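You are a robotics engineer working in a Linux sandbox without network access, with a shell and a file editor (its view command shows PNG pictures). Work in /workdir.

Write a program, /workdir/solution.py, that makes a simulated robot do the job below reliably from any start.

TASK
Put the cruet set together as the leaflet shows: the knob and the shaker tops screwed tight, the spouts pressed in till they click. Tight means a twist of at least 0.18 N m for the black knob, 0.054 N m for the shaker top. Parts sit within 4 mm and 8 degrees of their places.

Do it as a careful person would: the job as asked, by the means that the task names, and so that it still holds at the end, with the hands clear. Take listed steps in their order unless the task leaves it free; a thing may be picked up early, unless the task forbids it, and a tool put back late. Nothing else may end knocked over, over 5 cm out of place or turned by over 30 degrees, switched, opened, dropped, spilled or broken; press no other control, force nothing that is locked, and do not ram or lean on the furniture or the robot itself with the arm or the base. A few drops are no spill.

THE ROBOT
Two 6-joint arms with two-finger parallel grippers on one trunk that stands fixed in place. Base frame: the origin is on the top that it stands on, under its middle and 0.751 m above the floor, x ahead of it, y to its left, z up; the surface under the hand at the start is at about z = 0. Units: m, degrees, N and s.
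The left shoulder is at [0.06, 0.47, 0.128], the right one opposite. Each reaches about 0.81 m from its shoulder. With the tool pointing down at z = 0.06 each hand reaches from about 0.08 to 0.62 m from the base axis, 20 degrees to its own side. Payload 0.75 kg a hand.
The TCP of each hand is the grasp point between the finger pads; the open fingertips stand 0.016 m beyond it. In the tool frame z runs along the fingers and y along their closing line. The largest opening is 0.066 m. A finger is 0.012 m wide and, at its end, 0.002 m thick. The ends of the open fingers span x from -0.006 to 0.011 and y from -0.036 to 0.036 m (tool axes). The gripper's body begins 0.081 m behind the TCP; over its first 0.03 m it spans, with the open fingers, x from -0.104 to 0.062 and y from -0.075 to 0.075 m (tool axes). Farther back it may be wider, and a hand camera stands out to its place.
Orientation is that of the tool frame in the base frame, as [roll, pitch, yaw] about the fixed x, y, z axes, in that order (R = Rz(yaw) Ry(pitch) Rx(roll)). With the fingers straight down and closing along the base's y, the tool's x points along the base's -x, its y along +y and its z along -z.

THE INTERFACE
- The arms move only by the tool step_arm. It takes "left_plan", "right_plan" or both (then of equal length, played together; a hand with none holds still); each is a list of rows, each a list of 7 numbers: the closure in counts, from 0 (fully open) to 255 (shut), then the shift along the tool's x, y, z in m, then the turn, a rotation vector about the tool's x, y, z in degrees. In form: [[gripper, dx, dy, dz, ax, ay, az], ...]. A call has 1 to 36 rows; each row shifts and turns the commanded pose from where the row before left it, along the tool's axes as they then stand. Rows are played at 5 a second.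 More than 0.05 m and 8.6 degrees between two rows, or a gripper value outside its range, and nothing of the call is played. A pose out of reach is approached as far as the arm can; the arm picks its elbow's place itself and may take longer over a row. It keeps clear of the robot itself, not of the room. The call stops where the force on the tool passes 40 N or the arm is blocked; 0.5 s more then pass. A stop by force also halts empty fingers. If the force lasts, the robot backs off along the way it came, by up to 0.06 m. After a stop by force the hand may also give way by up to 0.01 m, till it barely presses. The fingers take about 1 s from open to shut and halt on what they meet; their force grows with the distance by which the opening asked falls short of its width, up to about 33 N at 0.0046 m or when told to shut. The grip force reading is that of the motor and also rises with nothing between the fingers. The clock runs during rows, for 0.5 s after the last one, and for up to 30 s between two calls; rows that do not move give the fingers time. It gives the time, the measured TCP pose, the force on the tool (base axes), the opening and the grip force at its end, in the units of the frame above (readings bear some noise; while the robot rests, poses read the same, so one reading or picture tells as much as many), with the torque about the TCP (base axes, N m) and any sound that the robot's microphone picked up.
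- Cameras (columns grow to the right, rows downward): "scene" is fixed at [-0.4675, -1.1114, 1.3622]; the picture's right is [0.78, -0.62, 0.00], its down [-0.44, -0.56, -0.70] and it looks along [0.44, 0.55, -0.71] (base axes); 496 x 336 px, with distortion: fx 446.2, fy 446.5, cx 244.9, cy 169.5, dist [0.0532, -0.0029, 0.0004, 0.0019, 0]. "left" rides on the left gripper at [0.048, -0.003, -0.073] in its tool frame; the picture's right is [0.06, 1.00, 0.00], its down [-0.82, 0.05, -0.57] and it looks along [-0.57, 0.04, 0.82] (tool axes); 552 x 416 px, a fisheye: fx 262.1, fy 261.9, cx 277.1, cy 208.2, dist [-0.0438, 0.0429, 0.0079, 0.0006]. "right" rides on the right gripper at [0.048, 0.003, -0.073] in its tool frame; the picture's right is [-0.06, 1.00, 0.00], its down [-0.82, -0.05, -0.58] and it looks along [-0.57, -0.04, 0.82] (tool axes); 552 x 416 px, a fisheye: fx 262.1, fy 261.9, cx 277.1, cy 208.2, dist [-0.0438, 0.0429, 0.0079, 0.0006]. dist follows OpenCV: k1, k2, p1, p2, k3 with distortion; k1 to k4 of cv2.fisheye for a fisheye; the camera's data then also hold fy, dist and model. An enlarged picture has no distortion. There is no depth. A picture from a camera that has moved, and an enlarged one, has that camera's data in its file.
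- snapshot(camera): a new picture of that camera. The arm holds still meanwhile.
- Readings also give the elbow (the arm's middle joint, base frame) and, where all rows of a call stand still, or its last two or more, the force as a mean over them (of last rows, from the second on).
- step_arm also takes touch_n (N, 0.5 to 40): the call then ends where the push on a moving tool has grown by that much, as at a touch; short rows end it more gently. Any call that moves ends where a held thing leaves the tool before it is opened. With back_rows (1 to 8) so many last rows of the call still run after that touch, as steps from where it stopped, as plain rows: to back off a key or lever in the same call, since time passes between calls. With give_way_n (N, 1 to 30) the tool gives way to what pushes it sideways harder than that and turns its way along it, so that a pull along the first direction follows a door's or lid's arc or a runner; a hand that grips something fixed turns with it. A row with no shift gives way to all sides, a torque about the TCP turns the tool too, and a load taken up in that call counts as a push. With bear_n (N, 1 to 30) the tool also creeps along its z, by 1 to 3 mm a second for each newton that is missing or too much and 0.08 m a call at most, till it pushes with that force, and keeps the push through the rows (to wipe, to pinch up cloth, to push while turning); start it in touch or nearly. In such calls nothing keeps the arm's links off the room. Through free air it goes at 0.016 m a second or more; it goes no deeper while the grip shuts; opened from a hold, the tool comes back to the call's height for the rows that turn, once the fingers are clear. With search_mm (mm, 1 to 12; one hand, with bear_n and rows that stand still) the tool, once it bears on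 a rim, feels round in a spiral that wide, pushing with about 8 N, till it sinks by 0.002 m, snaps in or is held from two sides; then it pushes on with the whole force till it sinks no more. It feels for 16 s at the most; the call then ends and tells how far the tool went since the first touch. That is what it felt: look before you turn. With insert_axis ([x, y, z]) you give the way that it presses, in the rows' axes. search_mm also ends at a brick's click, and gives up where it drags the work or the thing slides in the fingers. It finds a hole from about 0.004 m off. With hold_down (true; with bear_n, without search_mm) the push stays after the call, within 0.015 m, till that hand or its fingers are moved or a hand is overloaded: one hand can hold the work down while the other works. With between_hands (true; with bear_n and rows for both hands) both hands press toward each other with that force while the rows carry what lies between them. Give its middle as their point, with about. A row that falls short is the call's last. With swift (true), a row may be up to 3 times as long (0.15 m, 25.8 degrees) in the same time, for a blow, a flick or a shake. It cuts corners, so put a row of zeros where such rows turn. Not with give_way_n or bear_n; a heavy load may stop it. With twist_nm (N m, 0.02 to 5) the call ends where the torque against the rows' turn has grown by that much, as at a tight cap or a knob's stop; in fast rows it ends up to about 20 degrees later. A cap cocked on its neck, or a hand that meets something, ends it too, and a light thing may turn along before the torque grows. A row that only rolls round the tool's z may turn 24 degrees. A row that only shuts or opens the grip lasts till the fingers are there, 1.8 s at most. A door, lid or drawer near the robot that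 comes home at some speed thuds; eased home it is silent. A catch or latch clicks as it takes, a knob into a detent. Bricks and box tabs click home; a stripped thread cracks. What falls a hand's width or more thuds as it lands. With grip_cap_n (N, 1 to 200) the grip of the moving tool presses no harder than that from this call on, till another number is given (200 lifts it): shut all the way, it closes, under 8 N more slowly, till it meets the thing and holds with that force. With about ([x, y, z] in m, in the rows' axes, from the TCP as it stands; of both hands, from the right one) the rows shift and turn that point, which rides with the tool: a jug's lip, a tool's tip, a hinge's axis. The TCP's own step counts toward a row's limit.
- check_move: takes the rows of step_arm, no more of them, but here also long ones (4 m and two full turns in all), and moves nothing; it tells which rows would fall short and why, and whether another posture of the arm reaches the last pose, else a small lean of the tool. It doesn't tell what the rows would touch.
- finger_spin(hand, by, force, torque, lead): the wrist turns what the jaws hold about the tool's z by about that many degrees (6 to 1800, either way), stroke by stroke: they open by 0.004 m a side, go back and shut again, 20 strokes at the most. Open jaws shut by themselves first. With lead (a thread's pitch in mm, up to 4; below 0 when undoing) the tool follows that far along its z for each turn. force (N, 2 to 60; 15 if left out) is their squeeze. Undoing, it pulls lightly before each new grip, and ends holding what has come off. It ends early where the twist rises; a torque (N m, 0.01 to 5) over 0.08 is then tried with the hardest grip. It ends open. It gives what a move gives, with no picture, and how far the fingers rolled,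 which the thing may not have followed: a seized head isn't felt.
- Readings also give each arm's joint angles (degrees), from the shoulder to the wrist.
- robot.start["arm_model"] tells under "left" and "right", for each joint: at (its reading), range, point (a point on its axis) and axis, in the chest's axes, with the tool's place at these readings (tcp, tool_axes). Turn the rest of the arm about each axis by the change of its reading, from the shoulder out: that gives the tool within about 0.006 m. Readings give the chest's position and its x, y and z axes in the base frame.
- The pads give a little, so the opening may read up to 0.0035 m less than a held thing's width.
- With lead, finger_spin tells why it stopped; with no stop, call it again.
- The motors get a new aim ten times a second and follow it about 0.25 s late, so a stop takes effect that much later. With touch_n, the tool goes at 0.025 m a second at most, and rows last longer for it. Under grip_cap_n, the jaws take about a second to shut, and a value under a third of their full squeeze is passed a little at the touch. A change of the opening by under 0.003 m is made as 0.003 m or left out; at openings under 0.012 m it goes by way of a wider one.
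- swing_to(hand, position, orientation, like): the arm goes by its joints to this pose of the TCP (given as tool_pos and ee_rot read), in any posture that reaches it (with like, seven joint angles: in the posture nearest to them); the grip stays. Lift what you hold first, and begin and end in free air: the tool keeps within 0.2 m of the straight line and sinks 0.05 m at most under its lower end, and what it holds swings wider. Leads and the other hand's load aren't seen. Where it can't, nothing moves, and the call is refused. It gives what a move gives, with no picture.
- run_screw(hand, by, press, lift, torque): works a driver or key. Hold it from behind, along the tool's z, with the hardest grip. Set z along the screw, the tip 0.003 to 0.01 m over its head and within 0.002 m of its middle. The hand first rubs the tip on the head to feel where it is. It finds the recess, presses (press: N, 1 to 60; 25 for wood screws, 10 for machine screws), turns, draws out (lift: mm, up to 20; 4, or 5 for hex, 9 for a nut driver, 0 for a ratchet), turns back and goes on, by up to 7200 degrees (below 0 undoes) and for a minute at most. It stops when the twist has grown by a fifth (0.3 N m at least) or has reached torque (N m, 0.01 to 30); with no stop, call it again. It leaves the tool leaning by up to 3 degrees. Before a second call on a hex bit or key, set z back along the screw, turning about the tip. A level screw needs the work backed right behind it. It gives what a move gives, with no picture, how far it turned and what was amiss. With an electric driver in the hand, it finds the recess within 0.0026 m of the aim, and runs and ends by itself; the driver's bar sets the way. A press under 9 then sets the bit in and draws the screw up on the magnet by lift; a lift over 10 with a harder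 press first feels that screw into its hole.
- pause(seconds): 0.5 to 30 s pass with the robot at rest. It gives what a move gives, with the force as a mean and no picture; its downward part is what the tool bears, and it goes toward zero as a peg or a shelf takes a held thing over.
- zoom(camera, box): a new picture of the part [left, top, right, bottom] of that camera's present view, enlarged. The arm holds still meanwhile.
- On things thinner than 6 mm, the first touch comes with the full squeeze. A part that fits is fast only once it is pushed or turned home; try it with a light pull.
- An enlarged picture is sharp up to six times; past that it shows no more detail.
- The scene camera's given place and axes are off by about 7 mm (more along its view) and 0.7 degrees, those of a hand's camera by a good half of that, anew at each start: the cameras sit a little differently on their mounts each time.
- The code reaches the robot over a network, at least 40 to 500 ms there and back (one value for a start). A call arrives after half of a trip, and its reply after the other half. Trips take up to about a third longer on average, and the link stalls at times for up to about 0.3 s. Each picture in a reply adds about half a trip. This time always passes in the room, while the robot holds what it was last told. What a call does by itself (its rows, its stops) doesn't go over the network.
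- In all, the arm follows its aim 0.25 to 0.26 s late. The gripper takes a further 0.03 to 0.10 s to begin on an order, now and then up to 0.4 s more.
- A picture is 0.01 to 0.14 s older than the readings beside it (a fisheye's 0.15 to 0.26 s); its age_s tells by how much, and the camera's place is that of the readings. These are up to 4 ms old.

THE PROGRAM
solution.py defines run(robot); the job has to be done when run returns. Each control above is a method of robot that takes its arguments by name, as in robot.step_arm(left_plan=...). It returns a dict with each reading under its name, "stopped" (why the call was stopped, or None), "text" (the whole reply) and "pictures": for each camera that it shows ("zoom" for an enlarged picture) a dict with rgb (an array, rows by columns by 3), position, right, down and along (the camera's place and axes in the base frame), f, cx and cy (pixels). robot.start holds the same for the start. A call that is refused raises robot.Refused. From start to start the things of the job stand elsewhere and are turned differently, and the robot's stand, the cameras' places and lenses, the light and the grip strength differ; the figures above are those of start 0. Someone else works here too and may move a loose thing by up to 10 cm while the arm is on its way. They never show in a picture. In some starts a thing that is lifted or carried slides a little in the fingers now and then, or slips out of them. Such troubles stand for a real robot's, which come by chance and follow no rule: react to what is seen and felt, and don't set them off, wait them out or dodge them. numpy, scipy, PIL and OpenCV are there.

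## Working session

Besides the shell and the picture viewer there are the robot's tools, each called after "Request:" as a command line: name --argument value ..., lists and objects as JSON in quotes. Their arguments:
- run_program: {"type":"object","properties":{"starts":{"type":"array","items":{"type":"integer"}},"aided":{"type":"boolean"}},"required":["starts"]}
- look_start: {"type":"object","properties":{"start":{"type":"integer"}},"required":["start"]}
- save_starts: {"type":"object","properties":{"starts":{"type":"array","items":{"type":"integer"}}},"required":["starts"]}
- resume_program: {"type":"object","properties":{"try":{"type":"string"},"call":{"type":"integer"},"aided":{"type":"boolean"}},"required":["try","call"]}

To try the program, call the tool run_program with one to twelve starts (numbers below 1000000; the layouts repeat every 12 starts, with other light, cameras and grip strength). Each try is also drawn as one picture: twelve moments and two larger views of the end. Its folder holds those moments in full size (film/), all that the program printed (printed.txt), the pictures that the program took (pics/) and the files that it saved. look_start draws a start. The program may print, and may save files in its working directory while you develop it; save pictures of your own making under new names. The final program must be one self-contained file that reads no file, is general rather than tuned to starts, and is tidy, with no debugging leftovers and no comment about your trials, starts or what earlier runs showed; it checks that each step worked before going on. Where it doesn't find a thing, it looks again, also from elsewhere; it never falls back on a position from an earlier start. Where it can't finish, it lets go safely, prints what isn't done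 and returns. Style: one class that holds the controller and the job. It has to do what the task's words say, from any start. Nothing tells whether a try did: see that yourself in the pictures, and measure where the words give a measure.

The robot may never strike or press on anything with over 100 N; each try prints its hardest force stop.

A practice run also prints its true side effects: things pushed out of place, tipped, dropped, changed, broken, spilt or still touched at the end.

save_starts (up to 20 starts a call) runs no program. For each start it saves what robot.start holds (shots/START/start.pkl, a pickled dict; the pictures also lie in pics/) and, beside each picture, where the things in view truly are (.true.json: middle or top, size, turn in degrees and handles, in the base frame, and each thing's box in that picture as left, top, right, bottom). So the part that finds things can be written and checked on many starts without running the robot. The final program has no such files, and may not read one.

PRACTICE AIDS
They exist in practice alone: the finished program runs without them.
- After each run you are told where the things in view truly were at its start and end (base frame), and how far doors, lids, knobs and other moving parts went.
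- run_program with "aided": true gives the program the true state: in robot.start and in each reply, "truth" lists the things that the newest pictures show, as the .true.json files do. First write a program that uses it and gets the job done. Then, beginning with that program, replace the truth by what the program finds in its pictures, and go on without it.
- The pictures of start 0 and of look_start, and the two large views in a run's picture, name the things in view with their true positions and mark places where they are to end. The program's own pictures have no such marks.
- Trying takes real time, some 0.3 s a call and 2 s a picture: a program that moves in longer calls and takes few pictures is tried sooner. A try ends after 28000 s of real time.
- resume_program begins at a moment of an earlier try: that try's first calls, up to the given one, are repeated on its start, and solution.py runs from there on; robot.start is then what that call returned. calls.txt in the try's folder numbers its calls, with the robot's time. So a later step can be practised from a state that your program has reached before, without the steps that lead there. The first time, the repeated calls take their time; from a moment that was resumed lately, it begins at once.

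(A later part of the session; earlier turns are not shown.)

```bash
cd /workdir; cat src/g_screw.py src/h_job.py src/z_run.py; cat dev.py
```

```text
    # ------------------------------------------------------------------ screwing

    def stroke_room(self, part, grasp):
        """For a grasp turned clockwise in steps of 5 degrees: how far it can go on turning the part from there."""
        close = Record(**{**vars(grasp), "retreat": 0.002})
        ease, positions, frames = (row[0] for row in self.ease_at(grasp.arm, part, part, 0, [close], CLOCKWISE, RELEASE_PLAY))
        q = inverse(grasp.arm, positions, frames)[0]
        good = (np.minimum(ease, np.roll(ease, -1)) > 0.3) & (abs(np.roll(q, -1, 0) - q).max(1) < 25 * DEG)
        return np.array([np.argmin(np.r_[np.roll(good, -k), False]) for k in range(len(good))]) * 5 * DEG

    def plan_strokes(self, part):
        """The grasp, at the start of its stroke, that turns a part farthest."""
        plans = []
        for arm, grasp in itertools.product(self.arms, grasp_options(part.shape)):
            if grasp.lean in THREADS[part.shape.name].leans and grasp.touch >= 0.009 and grasp.height > 0.006:
                grasp.arm = arm
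                entry = self.ease_at(arm, part, part, 0, [grasp], CLOCKWISE, PICK_PLAY)[0][0]
                room = self.stroke_room(part, grasp) * np.isfinite(entry)
                grasp.stroke = room.max()
                grasp.merit = min(grasp.stroke, 300 * DEG) + 40 * min(grasp.touch, 0.012) + (grasp.lean == 0) + self.whim()
                plans += [spun(grasp, CLOCKWISE[room.argmax()])] * bool(grasp.stroke > 40 * DEG)
        if not plans:
            raise Setback("there is no room to turn the %s" % part.name)
        return max(plans, key=lambda grasp: grasp.merit)

    def begin_stroke(self, arm):
        position, frame = self.pose(arm)
        arm.held.engaged = True
        return Record(arm=arm, axis=arm.held.thing.position, position=position, frame=frame, angle=0.0)

    def end_stroke(self, stroke):
        """Let go of a turned part; the hand turns back first if it cannot leave from where it is."""
        try:
            self.release(stroke.arm)
        except Setback:
            self.swing(stroke, 0.0)
            self.release(stroke.arm)

    def swing(self, stroke, angle, push=0.0):
        """Take the hand round the stroke's upright axis to a clockwise angle; returns the twist that the wrist then exerts."""
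        arm = stroke.arm
        spins = turn_about(2, -np.linspace(stroke.angle, angle, int(abs(angle - stroke.angle) / (8 * DEG)) + 2)[1:])
        path = inverse(arm, stroke.axis + spins @ (stroke.position - stroke.axis), spins @ stroke.frame)[0]
        self.follow(arm, path, free=not arm.held, push=push)
        stroke.angle = angle
        return -np.dot(self.reply[arm.name + "_ft_torque"], self.pose(arm)[1][:, 2])

    def tighten(self, stroke, limit, thread, idle):
        """Turn in short steps while pressing down, so that what is below holds still; tells whether the twist is reached."""
        twists, step = [0.0] * thread.readings, 10 * DEG
        self.swing(stroke, stroke.angle, thread.push)
        while stroke.angle < limit - 4 * DEG:
            twists = twists[1:] + [self.swing(stroke, min(stroke.angle + step, limit), thread.push) - idle]
            step = (22 if twists[-1] < 0.08 else 10) * DEG
            if np.mean(twists) >= thread.twist:
                return True
        return False

    def start_thread(self, arm, seat):
        """Set the held part on its thread and give it a first turn; returns the angle."""
        part = arm.held.thing
        start = THREADS[part.shape.name].start
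        self.feed(arm, seat, start)
        self.circle(arm, seat, start - 2.5 * MM, MM)
        self.rest(arm.other)
        upright = Record(name=part.name, shape=part.shape, position=part.position, frame=seat.frame)
        stroke, angle = self.begin_stroke(arm), self.stroke_room(upright, self.present_grasp(arm))[0] - 5 * DEG
        if angle > 10 * DEG:
            self.swing(stroke, angle, LIGHT_PUSH)
            self.swing(stroke, angle)
        turned = stroke.angle
        self.end_stroke(stroke)
        return turned

    def screw_tight(self, part, free_turn):
        """Turn a part that sits on its thread stroke by stroke until it is tight; it surely turns freely by the given angle."""
        thread, turned, idle = THREADS[part.shape.name], 0.0, [0.0]
        part.frame = np.eye(3)
        grasp = self.plan_strokes(part)
        arm = grasp.arm
        self.rest(arm.other)
        self.reach_for(part, grasp, grasp.retreat, belief(2, 0.2))
        while True:
            self.grip(part, grasp, HARD_GRIP)
            stroke, free = self.begin_stroke(arm), np.clip(free_turn - turned, 0, grasp.stroke)
            for angle in np.linspace(0, free, int(np.ceil(free / (90 * DEG))) + 1)[1:]:
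                idle.append(self.swing(stroke, angle, LIGHT_PUSH))
            tight = free < grasp.stroke - 25 * DEG and self.tighten(stroke, grasp.stroke, thread, np.median(idle))
            turned += stroke.angle
            self.swing(stroke, stroke.angle)
            if tight or turned > thread.full_turn + 700 * DEG:
                break
            arm.held, part.position, part.frame = None, np.r_[stroke.axis[:2], part.position[2]], np.eye(3)
            self.set_opening(arm, grasp.width + 2 * RELEASE_PLAY)
            self.swing(stroke, 0.0)
            self.look_again(arm, part, belief(1.5, 0.1), 0.004)
            self.steer(arm, *self.grasp_pose(part, grasp), 1.5 * MM)
        self.end_stroke(stroke)
        if not tight:
            raise Setback("the %s does not get tight" % part.name)

    # ------------------------------------------------------------------ the job

    def work_place(self, stand):
        """The roomiest pose near the work place for the stand, and the loose things that are in the way there."""
        poses = [Record(shape=stand.shape, position=WORK_PLACE + np.array([x, y, 0]) * MM, frame=np.eye(3))
                 for x, y in itertools.product(range(-10, 11, 5), range(-30, 31, 6))]
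        around = self.scenery(["stand"])[1:]
        best = min(poses, key=lambda pose: max(self.overlap(pose, around), -0.012) + 0.1 * norm(pose.position - WORK_PLACE))
        solids = placed_solids(stand.shape.solids, best.position, best.frame)
        return best, [thing for thing in self.loose_things(stand) if self.overlap(thing, solids) > -0.006]

    def empty_hands(self, apart_from=None):
        for arm in self.arms:
            if arm.held and arm.held.thing is not apart_from:
                self.park(arm)
                self.withdraw(arm)

    def place_stand(self):
        """Bring the stand to the work place, with its front toward the robot."""
        stand = self.things.get("stand")
        self.empty_hands(stand)
        if not self.holder_of(stand):
            stand = self.locate("stand")
            if self.at_work_place(stand):
                return
        goal, in_the_way = self.work_place(stand)
        if not self.holder_of(stand):
            self.set_aside(in_the_way)
            self.set_aside(self.in_the_way(stand))
        arm = self.fetch(stand, goal, 0.02)
        self.set_down(arm, goal.position, goal.frame)
        if not self.at_work_place(self.locate("stand"), 1.5):
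            raise Setback("the stand is not at the work place")

    @staticmethod
    def at_work_place(stand, slack=1):
        return np.all(abs(stand.position - WORK_PLACE) < slack * np.array([0.017, 0.035, 0.01])) and stand.frame[0, 0] > np.cos(slack * 8 * DEG)

    def misfit(self, name, pose, slack=1):
        """How high a part stands over its seat, or infinity if it is not upright in it, within so many times the tolerance."""
        seat = self.seat_of(name)
        offset = (pose.position - seat.position) @ seat.frame
        upright = angle_between(pose.frame[:, 2], seat.frame[:, 2]) < slack * 8 * DEG and norm(offset[:2]) < slack * 0.004
        return offset[2] if upright else np.inf

    def is_started(self, part):
        """Whether a part is so far in its seat that it would take its carrier along if it were lifted."""
        return part.shape.name in STARTED and STEPS[part.name].carrier in ("stand", *self.fitted) \
            and self.misfit(part.name, part, 2.5) < STARTED[part.shape.name]

    def see_in_seat(self, part):
        """Measure from the side how high a part stands over its seat; infinity if it is not seen upright in it."""
        name, seat, views = part.name, self.seat_of(part.name), []
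        camera = max(self.arms, key=lambda arm: norm(self.pose(arm)[0] - seat.position))
        guess = Record(shape=part.shape, position=seat.position, frame=seat.frame)
        top, mouth = seat.position + part.shape.height * UP, seat.position + min(seat.depth, part.shape.height) * UP
        points, solids = np.linspace(mouth + 0.002 * UP, top + 0.002 * UP, 6), self.scenery([name, seat.carrier.name, "stand"])
        for look in range(3):
            if look and not self.go_and_see(camera, points, self.from_a_new_side(views, top, 0.3), solids, 0.2):
                break
            if self.unblocked(self.preview(camera, self.joints(camera)), points, solids).mean() > 0.8:
                pictures = [self.zoom(camera, (mouth + top) / 2, max(norm(top - mouth) / 2 + 0.015, part.shape.reach, 0.036))]
                views += self.register(pictures, self.things["collar"] if name == "knob" else seat.carrier)
            if views:
                fit = self.refine(guess, views, self.scenery([name]), 1.2 * MM, belief((1, 1, 8), 2), 0.012)
                height = self.misfit(name, fit)
                if fit.support > 0.45 and (height < SEATED or len(views) > 1):
                    if height < np.inf:
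                        part.position, part.frame = seat.position + height * seat.frame[:, 2], seat.frame
                    return height
        return np.inf

    def find_part(self, name):
        """A part that is not yet fitted, and how high it stands over its seat if it has been put in already."""
        part = self.things.get(name)
        if self.holder_of(part):
            return part, np.inf
        if part and self.misfit(name, part, 2.5) < 0.012 and (height := self.see_in_seat(part)) < np.inf:
            return part, height
        part = self.locate(name)
        height = self.misfit(name, part, 2.5 if self.is_started(part) else 1)
        if height == np.inf and self.set_aside(self.in_the_way(part)):
            part = self.locate(name)
        return part, height

    def put_in(self, part):
        """Fetch a part and set it in or on its seat; returns that seat, and by how much the part has been screwed on."""
        kind, seat = part.shape.name, self.seat_of(part.name)
        arm = self.fetch(part, seat, seat.depth + HOVER)
        seat = self.line_up(arm, part.name)
        if kind in THREADS:
            return seat, self.start_thread(arm, seat)
        if kind == "rack":
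            self.feed(arm, seat, 2 * HOVER)
            self.square_up(arm, seat, 1.5 * HOVER)
        if kind in STARTED:
            self.feed(arm, seat, STARTED[kind] - 2 * MM, seat.depth - 1.2 * MM)
        else:
            self.feed(arm, seat, 0)
        return seat, 0.0

    def fit_part(self, name):
        """Put a part in its place, unless it is there already, make it fast and see that it sits there."""
        kind, free_turn = shape_of(name).name, 0.0
        home = SNAPPED if kind == "spout" else SEATED
        self.empty_hands(None if self.setbacks == 3 and shape_of(name).turned else self.things.get(name))
        self.locate_set()
        seat, (part, height) = self.seat_of(name), self.find_part(name)
        if height > STARTED.get(kind, SEATED):
            seat, turned = self.put_in(part)
            free_turn = THREADS[kind].free_turn - turned if kind in THREADS else 0.0
        if kind in THREADS:
            self.screw_tight(part, free_turn)
        elif kind in STARTED and (height > home or kind == "spout") and self.press_in(part, seat):
            home = SEATED
        if arm := self.holder_of(part):
            self.release(arm)
        if kind == "knob":
            self.locate_set()
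        if self.see_in_seat(part) > home:
            raise Setback("the %s does not sit in its place" % name)
        seat = self.seat_of(name)
        part.position, part.frame = seat.position, seat.frame
        self.fitted.append(name)

    def back_off(self, arm):
        """Draw an empty hand back along its fingers, if that gains room."""
        position, frame = self.pose(arm)
        path = self.straight_path(arm, position - 0.05 * frame[:, 2], frame, 0.008)
        gaps = self.clearance(arm, np.vstack([self.joints(arm), path]), self.moving_balls(arm), self.obstacles(arm))
        if gaps[-1] > gaps[0] + MM and gaps.min() > min(gaps[0], 0) - 2 * MM:
            self.follow(arm, path, free=False)

    def recover(self):
        """After a setback: let go of what is not held well, and bring both hands up into free air."""
        self.call("pause", seconds=1)
        for arm in self.arms:
            if arm.closure == 255 and not self.has_load(arm):
                if arm.held:
                    arm.held.thing.position[2] = 0.01
                arm.held = None
                self.set_opening(arm, max(arm.opening + 2 * RELEASE_PLAY, arm.grasp.width))
        if all(arm.held for arm in self.arms):
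            self.release(self.arms[0], STANDOFF)
        for arm in sorted(self.arms, key=lambda arm: bool(arm.held)):
            try:
                if arm.held and (arm.held.engaged or self.is_started(arm.held.thing)):
                    self.release(arm)
                elif arm.held:
                    self.lift_out(arm, 0)
                else:
                    self.back_off(arm)
                self.withdraw(arm)
            except Setback:
                continue

    def persist(self, task, *arguments):
        """Do a step, and try again from what is seen then if it goes wrong."""
        for attempt in range(ATTEMPTS):
            self.setbacks = attempt
            try:
                if attempt:
                    self.recover()
                return task(*arguments)
            except Setback as setback:
                self.report(setback)
        raise Setback("too many setbacks")

    @staticmethod
    def report(setback):
        print("Setback:", setback)

    def clear_hands(self):
        self.recover()
        self.empty_hands()
        for arm in self.arms:
            self.rest(arm)

    def to_do(self):
        return [name for name in STEPS if name not in self.fitted]

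    def assemble(self):
        try:
            self.persist(self.survey)
            self.persist(self.place_stand)
            for name in self.to_do():
                self.persist(self.fit_part, name)
        except Setback as setback:
            print("Giving up (%s). Not in place: %s." % (setback, ", ".join(self.to_do())))
        try:
            self.persist(self.clear_hands)
        except Setback:
            print("The hands could not be brought clear.")


def run(robot):
    CruetAssembler(robot).assemble()


# ---- development harness (not part of the final program)
import re, os, sys, pickle, json, time, traceback, copy
np.set_printoptions(precision=1, suppress=True, linewidth=190)
cv2.setNumThreads(1)
NAMES={'cruet stand':'stand','holed rack':'rack','wooden stem':'stem','white collar':'collar','oil bottle':'oil','vinegar bottle':'vinegar','salt caster':'salt','pepper caster':'pepper','sugar caster':'sugar','mustard pot':'pot','blue liner':'liner','mustard lid':'lid','mustard dipper':'dipper','black knob':'knob','pouring spout':'spout','shaker top':'top'}
def short_text(r): return ' '.join(l for l in r['text'].split('\n') if not re.match(r'(left|right)_|time_s|chest|truth', l))[:300]
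class Dev(CruetAssembler):
    def __init__(self, robot):
        self.ncall = 0; self.truth = {}; self.trace = []; self.page = 0; self.out = open('out.txt', 'w'); self.events = []; self.t0 = robot.start['time_s']
        self.note_truth(robot.start); self.resumed = os.path.exists('/workdir/resume.txt') and robot.start['time_s'] > 1
        if self.resumed:
            self.__dict__.update(pickle.load(open(open('/workdir/resume.txt').read().strip(), 'rb'))); self.robot = robot; self.page = 0
            self.__dict__.pop('views', None); self.__dict__.setdefault('setbacks', 0); self.__dict__.setdefault('unseen', UNSEEN[:0])
            if isinstance(self.fixtures, list): self.fixtures = np.vstack(self.fixtures + [SURROUNDS])
            self.fitted = [n for n in self.fitted if n != 'stand']
            for t in self.things.values(): t.shape = SHAPES[t.shape.name]
            for a in self.arms:
                if a.held: a.held.__dict__.setdefault('engaged', False)
        else:
            super().__init__(robot)
    def note_truth(self, reply):
        seen = {}
        for t in reply.get('truth') or []: seen.setdefault(NAMES.get(t['name'], t['name']), []).append(t)
        for n, L in seen.items():
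            old = [u for u in self.truth.get(n, []) if n in ('top', 'spout') and all(norm(np.array(u['centre']) - t['centre']) > .02 for t in L)]
            self.truth[n] = (L + old)[:{'top': 3, 'spout': 2}.get(n, 1) + 2 * (n in ('top', 'spout'))]
    def true_off(self, thing):
        L = self.truth.get(thing.shape.name)
        if not L: return ''
        t = min(L, key=lambda t: norm(middle_of(thing) - t['centre'])); return 'TRUE %s tilt %s' % ((t['centre'] - middle_of(thing)) / MM, t.get('tilt'))
    def true_seat(self, name):
        if 'stand' not in self.truth or shape_of(name).name not in self.truth: return ''
        s = self.truth['stand'][0]; F = turn_about(2, (s['yaw'] + 90) * DEG); p = np.array(s['centre']) - F @ SHAPES['stand'].middle; n = name
        while n != 'stand': p = p + F @ STEPS[n].place; n = STEPS[n].carrier
        p = p + F @ shape_of(name).middle; t = min(self.truth[shape_of(name).name], key=lambda t: norm(p - t['centre']))
        return '%s %s t%s' % (name, np.round((t['centre'] - p) / MM).astype(int).tolist(), t.get('tilt'))
    def say(self, *a):
        print('[%d %.0fs c%.0f]' % (self.ncall, self.reply['time_s'], time.process_time()), *a, file=self.out, flush=True)
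    def call(self, name, **k):
        self.ncall += 1
        if self.reply['time_s'] - self.t0 > globals().get('CAP', 4500): self.say('TIME CAP'); raise KeyboardInterrupt
        r = super().call(name, **k); self.note_truth(r)
        if r.get('heard'): self.say('SOUND', r['heard'])
        if r.get('stopped') or 'out of reach' in r['text']:
            self.say('STOP', name, sys._getframe(3).f_code.co_name, sys._getframe(4).f_code.co_name, r.get('stopped'), '|', short_text(r), *[self.pose(a)[0] / MM for a in self.arms])
        return r
    def make_view(self, arm, picture):
        v = super().make_view(arm, picture)
        rec = {**vars(v), 'rgb': None, 'arm': arm.name, 'postures': [(a.name, r, o) for a, r, o in v.postures], 'key': (tuple(np.round(picture['position'], 4)), round(picture['cx'], 1)), 'call': self.ncall, 'truth': copy.deepcopy(self.truth)}
        v.call = self.ncall; pickle.dump(rec, open('views.pkl', 'ab')); return v
    def checkpoint(self, tag):
        state = {k: v for k, v in self.__dict__.items() if k not in ('robot', 'out', 'resumed', 'trace', 'events', 't0')}
        state['reply'] = {k: v for k, v in self.reply.items() if k != 'pictures'}
        pickle.dump(state, open('ck_%04d_%s.pkl' % (self.ncall, tag.replace(' ', '')), 'wb')); self.flush_trace()
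    def picture(self, view, fit, solids, shift=0, size=240):
        sh = fit.shape; c = middle_of(fit); rad = sh.reach * 1.3 + .008
        if view.dist is None:
            rays = bearings(view, np.array([[276., 276], [276, 0], [0, 276], [276, 552], [552, 276]])) @ view.frame.T; r2 = np.tan(angle_between(rays[1:], rays[0]).mean()) * norm(c - view.centre)
            if r2 < rad: c = view.centre + rays[0] * norm(c - view.centre); rad = r2
        ax = frame_along(c - view.centre); m = np.linspace(-rad, rad, size); P = c - m[None, :, None] * ax[:, 0] - m[:, None, None] * ax[:, 1]
        im = (255 * (self.sample(view.rgb, project(view, P))[:, :, ::-1] / 255.) ** .7).astype(np.uint8).copy()
        p = self.seen_outline(fit, view, solids)[0] + shift
        l = (p - view.centre) @ ax; uv = -l[:, :2] / l[:, 2:] * norm(c - view.centre) / rad * (size - 1) / 2 + (size - 1) / 2
        for q in uv: cv2.circle(im, tuple(np.round(q * 16).astype(int).tolist()), 14, (255, 0, 255), -1, cv2.LINE_AA, 4)
        return im
    def show(self, fit, views, solids, tag, last=9):
        for v, (sft, _), t in list(zip(views, fit.shifts, fit.tally))[-last:]:
            im = self.picture(v, fit, solids, sft)
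            cv2.putText(im, '%d %s %s %s %.2f' % (self.ncall, tag, fit.shape.name, v.arm.name[0], t[0] / (t[1] + 1e-9)), (2, 11), 0, .4, (0, 255, 255), 1)
            os.makedirs('tr', exist_ok=True); cv2.imwrite('tr/%04d_%04d_%s.jpg' % (self.ncall, self.page, tag), im, [1, 88]); self.page += 1
    def flush_trace(self): pass
    def refine(self, thing, views, solids, *a, **k):
        fit = super().refine(thing, views, solids, *a, **k); who = sys._getframe(1).f_code.co_name
        if who == 'look_again': who = sys._getframe(2).f_code.co_name
        if who in ('fit_near', '<listcomp>'): self.last_fit = (views, solids)
        elif who == 'slid_fits': pass
        elif who not in ('<genexpr>', 'find_boards', 'forget_moved'):
            self.show(fit, views, solids, who[:8], 2 if who == 'sight_in' else 9)
            self.say('  ', who, thing.shape.name, 'sup %.2f n %.0f' % (fit.support, fit.tally[:, 1].sum()), 'd', (middle_of(fit) - middle_of(thing)) / MM, 'rot', turn_vector(fit.frame @ thing.frame.T) / DEG, 'sh', norm(np.array([u[0] for u in fit.shifts])) / MM, 'sd', np.sqrt(np.diag(fit.spread))[:3] / MM)
        return fit
    def fit_near(self, shape, centre, *a, **k):
        fit = super().fit_near(shape, centre, *a, **k); who = sys._getframe(1).f_code.co_name
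        if fit is not None:
            views, solids = self.__dict__.pop('last_fit')
            if who != 'candidates':
                self.show(fit, views, solids, who[:8])
                self.say('  ', who, shape.name, 'merit %.2f lead %.2f sup %.2f' % (fit.merit, getattr(fit, 'lead', 0), fit.support), 'd', (middle_of(fit) - centre) / MM, 'tilt %.0f' % (angle_between(fit.frame[:, 2], UP) / DEG), self.true_off(fit))
        elif who != 'candidates': self.say('  ', who, shape.name, 'NO VIEWS')
        return fit
    def take_stock(self, names, *a):
        known = set(self.things); super().take_stock(names, *a)
        self.say('STOCK missing', self.missing(names), ', '.join('%s %.0f' % (n, 100 * t.merit) for n, t in self.things.items() if n not in known))
        for n, t in self.things.items():
            if n not in known and self.truth.get(t.shape.name) and min(norm(middle_of(t) - u['centre']) for u in self.truth[t.shape.name]) > .02 and t.shape.name != 'top': self.say('WRONG', n, middle_of(t) / MM, self.true_off(t))
    def calibrate(self, views):
        marks = super().calibrate(views); self.say('errors', *[a.errors[:6] / DEG for a in self.arms], len(marks))
        if os.path.exists('/workdir/keep_views'): pickle.dump({**{k: v for k, v in self.__dict__.items() if k not in ('robot', 'out', 'reply')}, 'views': views, 'marks': marks}, open('survey.pkl', 'wb'))
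        return marks
    def search_for(self, names, arms):
        if self.missing(names): self.say('SEARCH', names)
        super().search_for(names, arms)
    def survey(self):
        if not self.resumed: super().survey(); self.checkpoint('survey')
    def place_stand(self):
        if not self.fitted: self.say('===== stand'); super().place_stand(); self.checkpoint('stand')
    def fit_part(self, name):
        self.say('=====', name, self.setbacks); super().fit_part(name); self.say('DONE', name, self.true_seat(name)); self.checkpoint(name)
        if name == globals().get('LAST'): raise KeyboardInterrupt
    def persist(self, task, *a):
        def guarded(*a):
            try: return task(*a)
            except Setback: raise
            except Exception as e: self.say('CRASH', traceback.format_exc()[-700:]); raise Setback('crash') from None
        return super().persist(guarded, *a)
    def report(self, setback):
        self.say('SETBACK', setback, '@', '>'.join(f.name for f in traceback.extract_tb(setback.__traceback__)[3:])); self.checkpoint('setback'); super().report(setback)
    def pick(self, thing, g):
        self.say('pick', thing.name, g.arm.name, 'lean', g.lean, 'h %.0f touch %.0f merit %.2f' % (g.height / MM, g.touch / MM, g.merit), 'at', thing.position / MM, 'z', (thing.frame @ g.frame)[:, 2] * 10)
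        super().pick(thing, g); self.say('  width %.1f force %.1f' % (g.arm.opening / MM, self.reply[g.arm.name + '_finger_force']))
    def lower(self, arm, seat, height, step):
        r = super().lower(arm, seat, height, step); t = arm.held.thing
        self.say('  lower to %.1f short %.1f' % (height / MM, r / MM), 'off', (t.position - seat.position)[:2] / MM, 'F', self.reply[arm.name + '_ft_force']); return r
    def circle(self, arm, seat, height, radius):
        super().circle(arm, seat, height, radius); t = arm.held.thing; r = self.height_over(arm, seat) - height
        self.say('  circle %.1f at %.1f short %.1f' % (radius / MM, height / MM, r / MM), 'off', (t.position - seat.position)[:2] / MM, 'F', self.reply[arm.name + '_ft_force']); return r
    def steer(self, arm, position, frame, *a, **k):
        n = self.ncall; super().steer(arm, position, frame, *a, **k); self.say('  steer', self.ncall - n, (self.pose(arm)[0] - position) / MM)
    def swing(self, stroke, angle, push=0.0):
        r = super().swing(stroke, angle, push)
        if push: self.events.append(int(round(r * 100)))
        elif stroke.arm.held: self.say('  stroke %.0f' % (angle / DEG), self.events, 'off', (stroke.arm.held.thing.position - stroke.axis) / MM); self.events = []
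        return r
    def plan_strokes(self, part):
        g = super().plan_strokes(part); self.say('  strokes', g.arm.name, 'lean', g.lean, 'h %.0f touch %.0f stroke %.0f' % (g.height / MM, g.touch / MM, g.stroke / DEG)); return g
    def plan_handover(self, thing, first, seconds):
        p = super().plan_handover(thing, first, seconds)
        self.say('  handover', first.arm.name, first.lean, 'h %.0f' % (first.height / MM), '->', p and (p.grasp.lean, round(p.grasp.height / MM), forward(first.arm, p.posture)[0] / MM)); return p
    def see_in_seat(self, name):
        r = super().see_in_seat(name); self.say('  seen height %.1f' % (r / MM)); return r
    def press_in(self, part, seat):
        z = part.position[2]; n = self.ncall; r = super().press_in(part, seat); self.say('  pressed', r, 'sank %.1f' % ((z - part.position[2]) / MM), 'to %.1f' % ((part.position - seat.position)[2] / MM), self.ncall - n); return r
    def check_grip(self, arm):
        t = arm.held.thing; p, f = middle_of(t), t.frame; super().check_grip(arm)
        if norm(middle_of(t) - p) > .003 or norm(turn_vector(t.frame @ f.T)) > 3 * DEG: self.say('  SLID', t.name, (middle_of(t) - p) / MM, turn_vector(t.frame @ f.T) / DEG, self.true_off(t))
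    def park(self, arm):
        self.say('PARK', arm.held.thing.name); super().park(arm)
    def film(self, arm, centre, radius, tag=''):
        v = self.zoom(arm, centre, radius); cv2.imwrite('film_%04d_%s.jpg' % (self.ncall, tag), v.rgb[:, :, ::-1]); return v
def harness(body):
    def run(robot):
        d = Dev(robot)
        try: body(d)
        except KeyboardInterrupt: pass
        except Exception: d.say('CRASH', traceback.format_exc()[-900:])
        d.say('END fitted', len(d.fitted), '; '.join(s for s in map(d.true_seat, d.fitted) if re.search(r'[3-9]\d*[],]|\d\d|t[4-9]', s[s.find('['):]))); d.checkpoint('end')
    return run
```

```bash
cd /workdir; cat src/c_vision.py
```

```text
    # ------------------------------------------------------------------ fitting shapes to pictures

    @staticmethod
    def pixel_size(view, point):
        """Width of a pixel at a point, in metres."""
        across = frame_along(point - view.centre)[:, :2].T * MM
        return MM / norm(project(view, point + across) - project(view, point)).mean()

    @staticmethod
    def tones(rgb):
        """Log brightness and two log colour ratios."""
        mix = np.array([[0.3, 0.5, 0.2], [1.0, -1.0, 0.0], [0.0, -1.0, 1.0]], np.float32)
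        return np.log(rgb.astype(np.float32) + 10) @ mix.T

    @staticmethod
    def tint_match(view, tones, tint):
        """How much more pixels look like a tint than like the table or the boards, from 0 to 1."""
        def likeness(name):
            offset = (tones - view.arm.light - TINTS[name][0]) / TINTS[name][1]
            return 1 / (1 + dot(offset, offset) / 8) ** 4

        own = likeness(tint)
        return own / (own + likeness("table") + likeness("board") * (tint != "board") + 0.07)

    @staticmethod
    def sample(image, pixels):
        pixels = np.clip(pixels, -5, 2000).astype(np.float32)
        return cv2.remap(image, pixels[..., 0], pixels[..., 1], cv2.INTER_LINEAR, borderMode=cv2.BORDER_REPLICATE)

    @staticmethod
    def view_balls(view):
        """Balls of both arms as they stood when a picture was taken."""
        found = []
        for arm, reading, opening in view.postures:
            position, frame, _, points = arm_frames(arm, reading + arm.errors[:6])
            balls = hand_balls(opening)
            if arm is view.arm:
                balls = balls[:2 * len(FINGER_BALLS)]
            balls[:, :3] = position + balls[:, :3] @ frame.T
            links = np.vstack([np.linspace(points[1], points[2], 8), np.linspace(points[2], points[3], 8)[:-1]])
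            found += [balls * [1, 1, 1, 1.15] + [0, 0, 0, MM], np.c_[links, np.full(len(links), 0.035)]]
        return np.vstack(found)

    def unblocked(self, view, points, solids):
        """Which points lie inside a picture with nothing known in front of them."""
        pixels, offset = project(view, points), points - view.centre
        depth = norm(offset)
        rays = offset / depth[:, None]
        clear = ((pixels > 3) & (pixels < np.array(view.size) - 4)).all(1) & (rays @ view.frame[:, 2] > 0.42)
        if not clear.any():
            return clear
        balls = self.view_balls(view)
        towards = balls[:, :3] - view.centre
        along = rays @ towards.T
        covered = (dot(towards, towards) - along ** 2 < balls[:, 3] ** 2) & (along > 0) & (along < depth[:, None] + 2 * MM)
        clear &= ~covered.any(1)
        clear[clear] = ~hidden_by(solids, view.centre, points[clear])
        return clear

    def patch(self, view, centre, radius, step):
        """The picture redrawn on a square that faces the camera, with the points of that square."""
        axes = frame_along(centre - view.centre)
        marks = np.arange(-int(radius / step), int(radius / step) + 1) * step
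        points = centre + marks[None, :, None] * axes[:, 0] + marks[:, None, None] * axes[:, 1]
        blur = 0.45 * step / self.pixel_size(view, centre)
        image = cv2.GaussianBlur(view.rgb, (0, 0), blur) if blur > 0.6 else view.rgb
        return self.tones(self.sample(image, project(view, points))), points, axes

    @staticmethod
    def edge_directions(tones):
        """For each pixel the doubled angle of its edge, as a vector that is longer for a clearer edge."""
        smooth = cv2.GaussianBlur(tones, (0, 0), 0.7) * np.float32([1, 1.6, 1.6])
        gx, gy = (cv2.Sobel(smooth, -1, *order, scale=0.125) for order in ((1, 0), (0, 1)))
        power = dot(gx, gx) + dot(gy, gy)
        scale = 1 / (power + 0.35 * cv2.GaussianBlur(power, (0, 0), 2.0) + 0.02 ** 2)
        return np.dstack([(dot(gx, gx) - dot(gy, gy)) * scale, 2 * dot(gx, gy) * scale])

    def search(self, shape, centre, views, frames, span, solids, heights, count=3):
        """Best poses of a shape near a point, by edge and tint votes; its lowest point lies within heights."""
        step = shape.spacing / 2.2
        moves = ball_grid(span, 2 * step)
        slide = int(span / step) + 1
        total = np.zeros((len(frames), len(moves)), np.float32)
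        for view in views:
            tones, square, axes = self.patch(view, centre, (shape.reach + span) * 1.15 + 4 * step, step)
            size, depth = len(square), norm(centre - view.centre)
            coarse = square[::4, ::4] + (view.centre - square[::4, ::4]) * (shape.reach * 0.6 / depth)
            clear = self.unblocked(view, coarse.reshape(-1, 3), solids).reshape(coarse.shape[:2])
            if not clear.any():
                continue
            clear = np.kron(clear, np.ones((4, 4), np.float32))[2:, 2:]
            clear = np.pad(clear, (0, 2), "edge")[:size, :size]
            maps = np.dstack([self.edge_directions(tones), np.full((size, size), -0.2)]) * clear[..., None]
            tints = np.dstack([(self.tint_match(view, tones, tint) - 0.3) * clear for tint in shape.tints])

            def windows(image, points):
                local = (points + centre - view.centre) @ axes
                corner = np.rint(local[:, :2] / local[:, 2:] * depth / step).astype(int) + size // 2 - slide
                corner = np.clip(corner, 0, size - 2 * slide - 1)
                strips = np.lib.stride_tricks.sliding_window_view(image, (2 * slide + 1, 2 * slide + 1), (1, 2))
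                return strips[:, corner[:, 1], corner[:, 0]].reshape(-1, (2 * slide + 1) ** 2)

            maps, tints = (np.ascontiguousarray(np.moveaxis(image, 2, 0), np.float32) for image in (maps, tints))
            eyes = (view.centre - centre) @ frames + shape.middle
            local = (moves + centre - view.centre) @ axes
            cell = np.clip(np.rint(local[:, :2] / local[:, 2:] * depth / step).astype(int) + slide, 0, 2 * slide)
            cell = cell[:, 1] * (2 * slide + 1) + cell[:, 0]
            trust = min(1.0, 1.1 * MM / self.pixel_size(view, centre))
            for k, (points, tangents, weights) in enumerate(zip(*outline(shape, eyes))):
                shown = weights > 0
                along = tangents[shown] @ frames[k].T @ axes
                angle = 2 * np.arctan2(along[:, 1], along[:, 0])
                mix = np.float32([-np.cos(angle), -np.sin(angle), np.ones_like(angle)] * weights[shown])
                votes = mix.ravel() @ windows(maps, (points[shown] - shape.middle) @ frames[k].T)
                skin = shape.skin
                area = skin[:, 6] * dot(unit(eyes[k] - skin[:, :3]), skin[:, 3:6]) / (shape.spacing * TINT_BAND)
                skin, area = skin[area > 0], area[area > 0]
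                mix = np.float32(area * (skin[:, 7] == np.arange(len(tints))[:, None]))
                votes += mix.ravel() @ windows(tints, (skin[:, :3] - shape.middle) @ frames[k].T)
                votes = cv2.dilate(votes.reshape(2 * slide + 1, -1), np.ones((3, 3)), iterations=int(slack_of(view) / step + 0.3))
                total[k] += trust * votes.ravel()[cell]
        lowest = ((shape.hull - shape.middle) @ frames[:, 2].T).min(0)
        lowest = centre[2] + moves[:, 2] + lowest[:, None]
        total[(lowest < heights[0] - 1.5 * step) | (lowest > heights[1] + 1.5 * step)] = -1e6
        poses = []
        for _ in range(count):
            k, m = np.unravel_index(total.argmax(), total.shape)
            poses.append(Record(shape=shape, position=centre + moves[m] - frames[k] @ shape.middle, frame=frames[k]))
            axis = 2 if shape.turned else 0
            alike = frames[:, :, axis] @ frames[k, :, axis] > np.cos(25 * DEG)
            total[np.ix_(alike, norm(moves - moves[m]) < 6 * MM)] = -1e6
        return poses

    def find_edges(self, view, image, points, tangents, window, grain):
        """For outline samples: the direction across, the offset to the best edge, and its strength."""
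        across = unit(np.cross(tangents, points - view.centre))
        pixels = project(view, points)
        side, ahead = ((project(view, points + grain * way) - pixels) for way in (across, tangents))
        half = int(2.2 * window / grain) + 2
        marks = np.arange(-half, half + 1)
        line = pixels[:, None] + marks[:, None] * side[:, None]
        lines = [self.sample(image, line + k * ahead[:, None]).astype(np.float32) for k in (-2, -1, 0, 1, 2)]
        behind, tones, beyond = (self.tones(sum(part) / len(part)) * np.float32([1, 1.6, 1.6])
                                 for part in (lines[:2], lines, lines[3:]))
        change, askew = norm(tones[:, 2:] - tones[:, :-2]), norm(beyond - behind)[:, 2:-2]
        before, here, after = change[:, :-2], change[:, 1:-1], change[:, 2:]
        offsets = (marks[2:-2] + 0.5 * (after - before) / np.maximum(2 * here - before - after, 1e-6)) * grain
        strength = (here >= before) * (here > after) * here ** 2 / (here ** 2 + 0.06 ** 2 + 2 * askew ** 2 + 0.1 * change.max(1)[:, None] ** 2)
        best = np.arange(len(points)), (strength * np.exp(-0.5 * np.minimum((offsets / window) ** 2, 50))).argmax(1)
        return across, np.clip(offsets[best], -3 * window, 3 * window), np.minimum(1.15 * strength[best], 1)

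    def seen_outline(self, thing, view, solids):
        """Points, tangents and weights of the part of a thing's outline that a picture should show."""
        eye = (view.centre - thing.position) @ thing.frame
        points, tangents, weights = (part[0] for part in outline(thing.shape, eye[None]))
        points, shown = thing.position + points @ thing.frame.T, weights > 0
        shown[shown] = self.unblocked(view, points[shown], solids)
        return points[shown], tangents[shown] @ thing.frame.T, weights[shown]

    def edge_votes(self, thing, view, solids, span):
        """How well a thing's outline lies on a picture's edges for a square of shifts across the line of sight."""
        points, tangents, weights = self.seen_outline(thing, view, solids)
        if len(points) < 6:
            return np.zeros((1, 1), np.float32), np.zeros((1, 1, 3)), np.eye(3)[:, :2]
        middle = points.mean(0)
        pixel, axes = self.pixel_size(view, middle), frame_along(middle - view.centre)[:, :2]
        step = max(0.5 * MM, pixel, span / 16)
        marks = np.arange(-int(span / step), int(span / step) + 1) * step
        shifts = marks[:, None, None] * axes[:, 0] + marks[:, None] * axes[:, 1]
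        small = cv2.resize(view.rgb, None, fx=pixel / step, fy=pixel / step, interpolation=cv2.INTER_AREA)
        pixels = (project(view, points[:, None] + shifts.reshape(-1, 3)) + 0.5) * pixel / step - 0.5
        along = project(view, points + MM * tangents) - project(view, points)
        angle = 2 * np.arctan2(along[:, 1], along[:, 0])
        votes = -np.einsum("kn,nmk->m", np.array([np.cos(angle), np.sin(angle)]) * weights,
                           self.sample(self.edge_directions(self.tones(small)), pixels))
        return np.float32(np.maximum(votes, 0)).reshape(shifts.shape[:2]), shifts, axes / step

    def slide(self, thing, views, solids, span, prior):
        """The shift of a thing, and a further one for each picture, that lay its outline best on their edges."""
        moves = ball_grid(span, max(0.5 * MM, span / 10))
        total, found = np.zeros(len(moves)), []
        for view in views:
            votes, shifts, axes = self.edge_votes(thing, view, solids, span + 3 * slack_of(view))
            across = unit(axes.T)
            firmness = across.T @ np.linalg.inv(across @ view.slack @ across.T) @ across
            loose = cv2.dilate(votes, np.uint8(dot(shifts @ firmness, shifts) < 2.5))
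            total += loose[tuple(np.clip(np.rint(moves @ axes).astype(int) + len(votes) // 2, 0, len(votes) - 1).T)]
            found.append((votes.ravel(), shifts.reshape(-1, 3), across.T @ across, firmness))
        move = moves[((total + 1) * np.exp(-0.02 * dot(moves @ prior[:3, :3], moves))).argmax()]
        extras = []
        for votes, shifts, flatten, firmness in found:
            rest = shifts - move @ flatten
            extras.append(rest[((votes + 1) * np.exp(-0.05 * dot(rest @ firmness, rest))).argmax()] * (votes.size > 1))
        return move, extras

    def refine(self, thing, views, solids, window, prior=LOOSE, span=0.0):
        """Pull a thing's pose onto the edges in the pictures, each of which may be off by its slack.

        The prior is a 6 x 6 information matrix for shift and turn about the shape's middle.
        """
        moved, shifts = np.zeros(6), np.zeros((len(views), 3))
        if span or max(map(slack_of, views)) > MM:
            moved[:3], shifts = self.slide(thing, views, solids, span, prior)
        shape, frame, sights = thing.shape, thing.frame, []
        position, middle = thing.position + moved[:3], middle_of(thing) + moved[:3]
        for view, shift in zip(views, shifts):
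            pixel = self.pixel_size(view, middle)
            grain = max(0.7 * pixel, 0.25 * MM)
            sights.append(Record(view=view, grain=grain, shift=shift, image=view.rgb if grain < 1.3 * pixel
                                 else cv2.GaussianBlur(view.rgb, (0, 0), 0.45 * grain / pixel)))
        for round_ in range(8):
            information, pull = prior.copy(), -prior @ moved
            for sight in sights:
                view, reach = sight.view, max(window * 0.72 ** round_, 0.45 * MM, 1.1 * sight.grain)
                eye = (view.centre - position - sight.shift) @ frame
                points, tangents, weights = (part[0] for part in outline(shape, eye[None]))
                points, tangents = position + points @ frame.T, tangents @ frame.T
                if round_ in (0, 4):
                    sight.clear = weights > 0
                    sight.clear[sight.clear] = self.unblocked(view, points[sight.clear], solids)
                shown = sight.clear & (weights > 0)
                own, tug, sight.tally = np.zeros((6, 6)), np.zeros(6), (0, 0, 0)
                if shown.sum() >= 4:
                    across, offsets, strength = self.find_edges(view, sight.image, points[shown] + sight.shift,
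                                                                tangents[shown], reach, sight.grain)
                    near = np.exp(-0.25 * (offsets / reach) ** 2)
                    rows = np.hstack([across, np.cross(points[shown] - middle, across)])
                    weighted = rows.T * weights[shown] * strength * near / (0.6 * MM + sight.grain) ** 2
                    own, tug = weighted @ rows, weighted @ offsets
                    sight.tally = (weights[shown] @ (strength * near ** 2), weights[shown].sum(), weights.sum())
                firmness = np.linalg.inv(view.slack)
                sight.slack = np.linalg.inv(own[:3, :3] + firmness)
                taken = sight.slack @ (tug[:3] - firmness @ sight.shift)
                sight.shift, sight.follows = sight.shift + taken, sight.slack @ own[:3]
                information += own - own[:, :3] @ sight.follows
                pull += tug - own[:, :3] @ taken
            step = np.linalg.solve(information, pull)
            for sight in sights:
                sight.shift = sight.shift - sight.follows @ step
            moved += step
            middle, frame = middle + step[:3], turn(step[3:]) @ frame
            position = middle - frame @ shape.middle
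        tally = np.array([sight.tally for sight in sights], float).reshape(-1, 3)
        return Record(shape=shape, position=position, frame=frame, spread=np.linalg.inv(information), tally=tally,
                      shifts=[(sight.shift, sight.slack) for sight in sights], support=tally[:, 0].sum() / (tally[:, 1].sum() + 3),
                      sightings=(tally[:, 1] / (tally[:, 2] + 1e-9)).sum())
```

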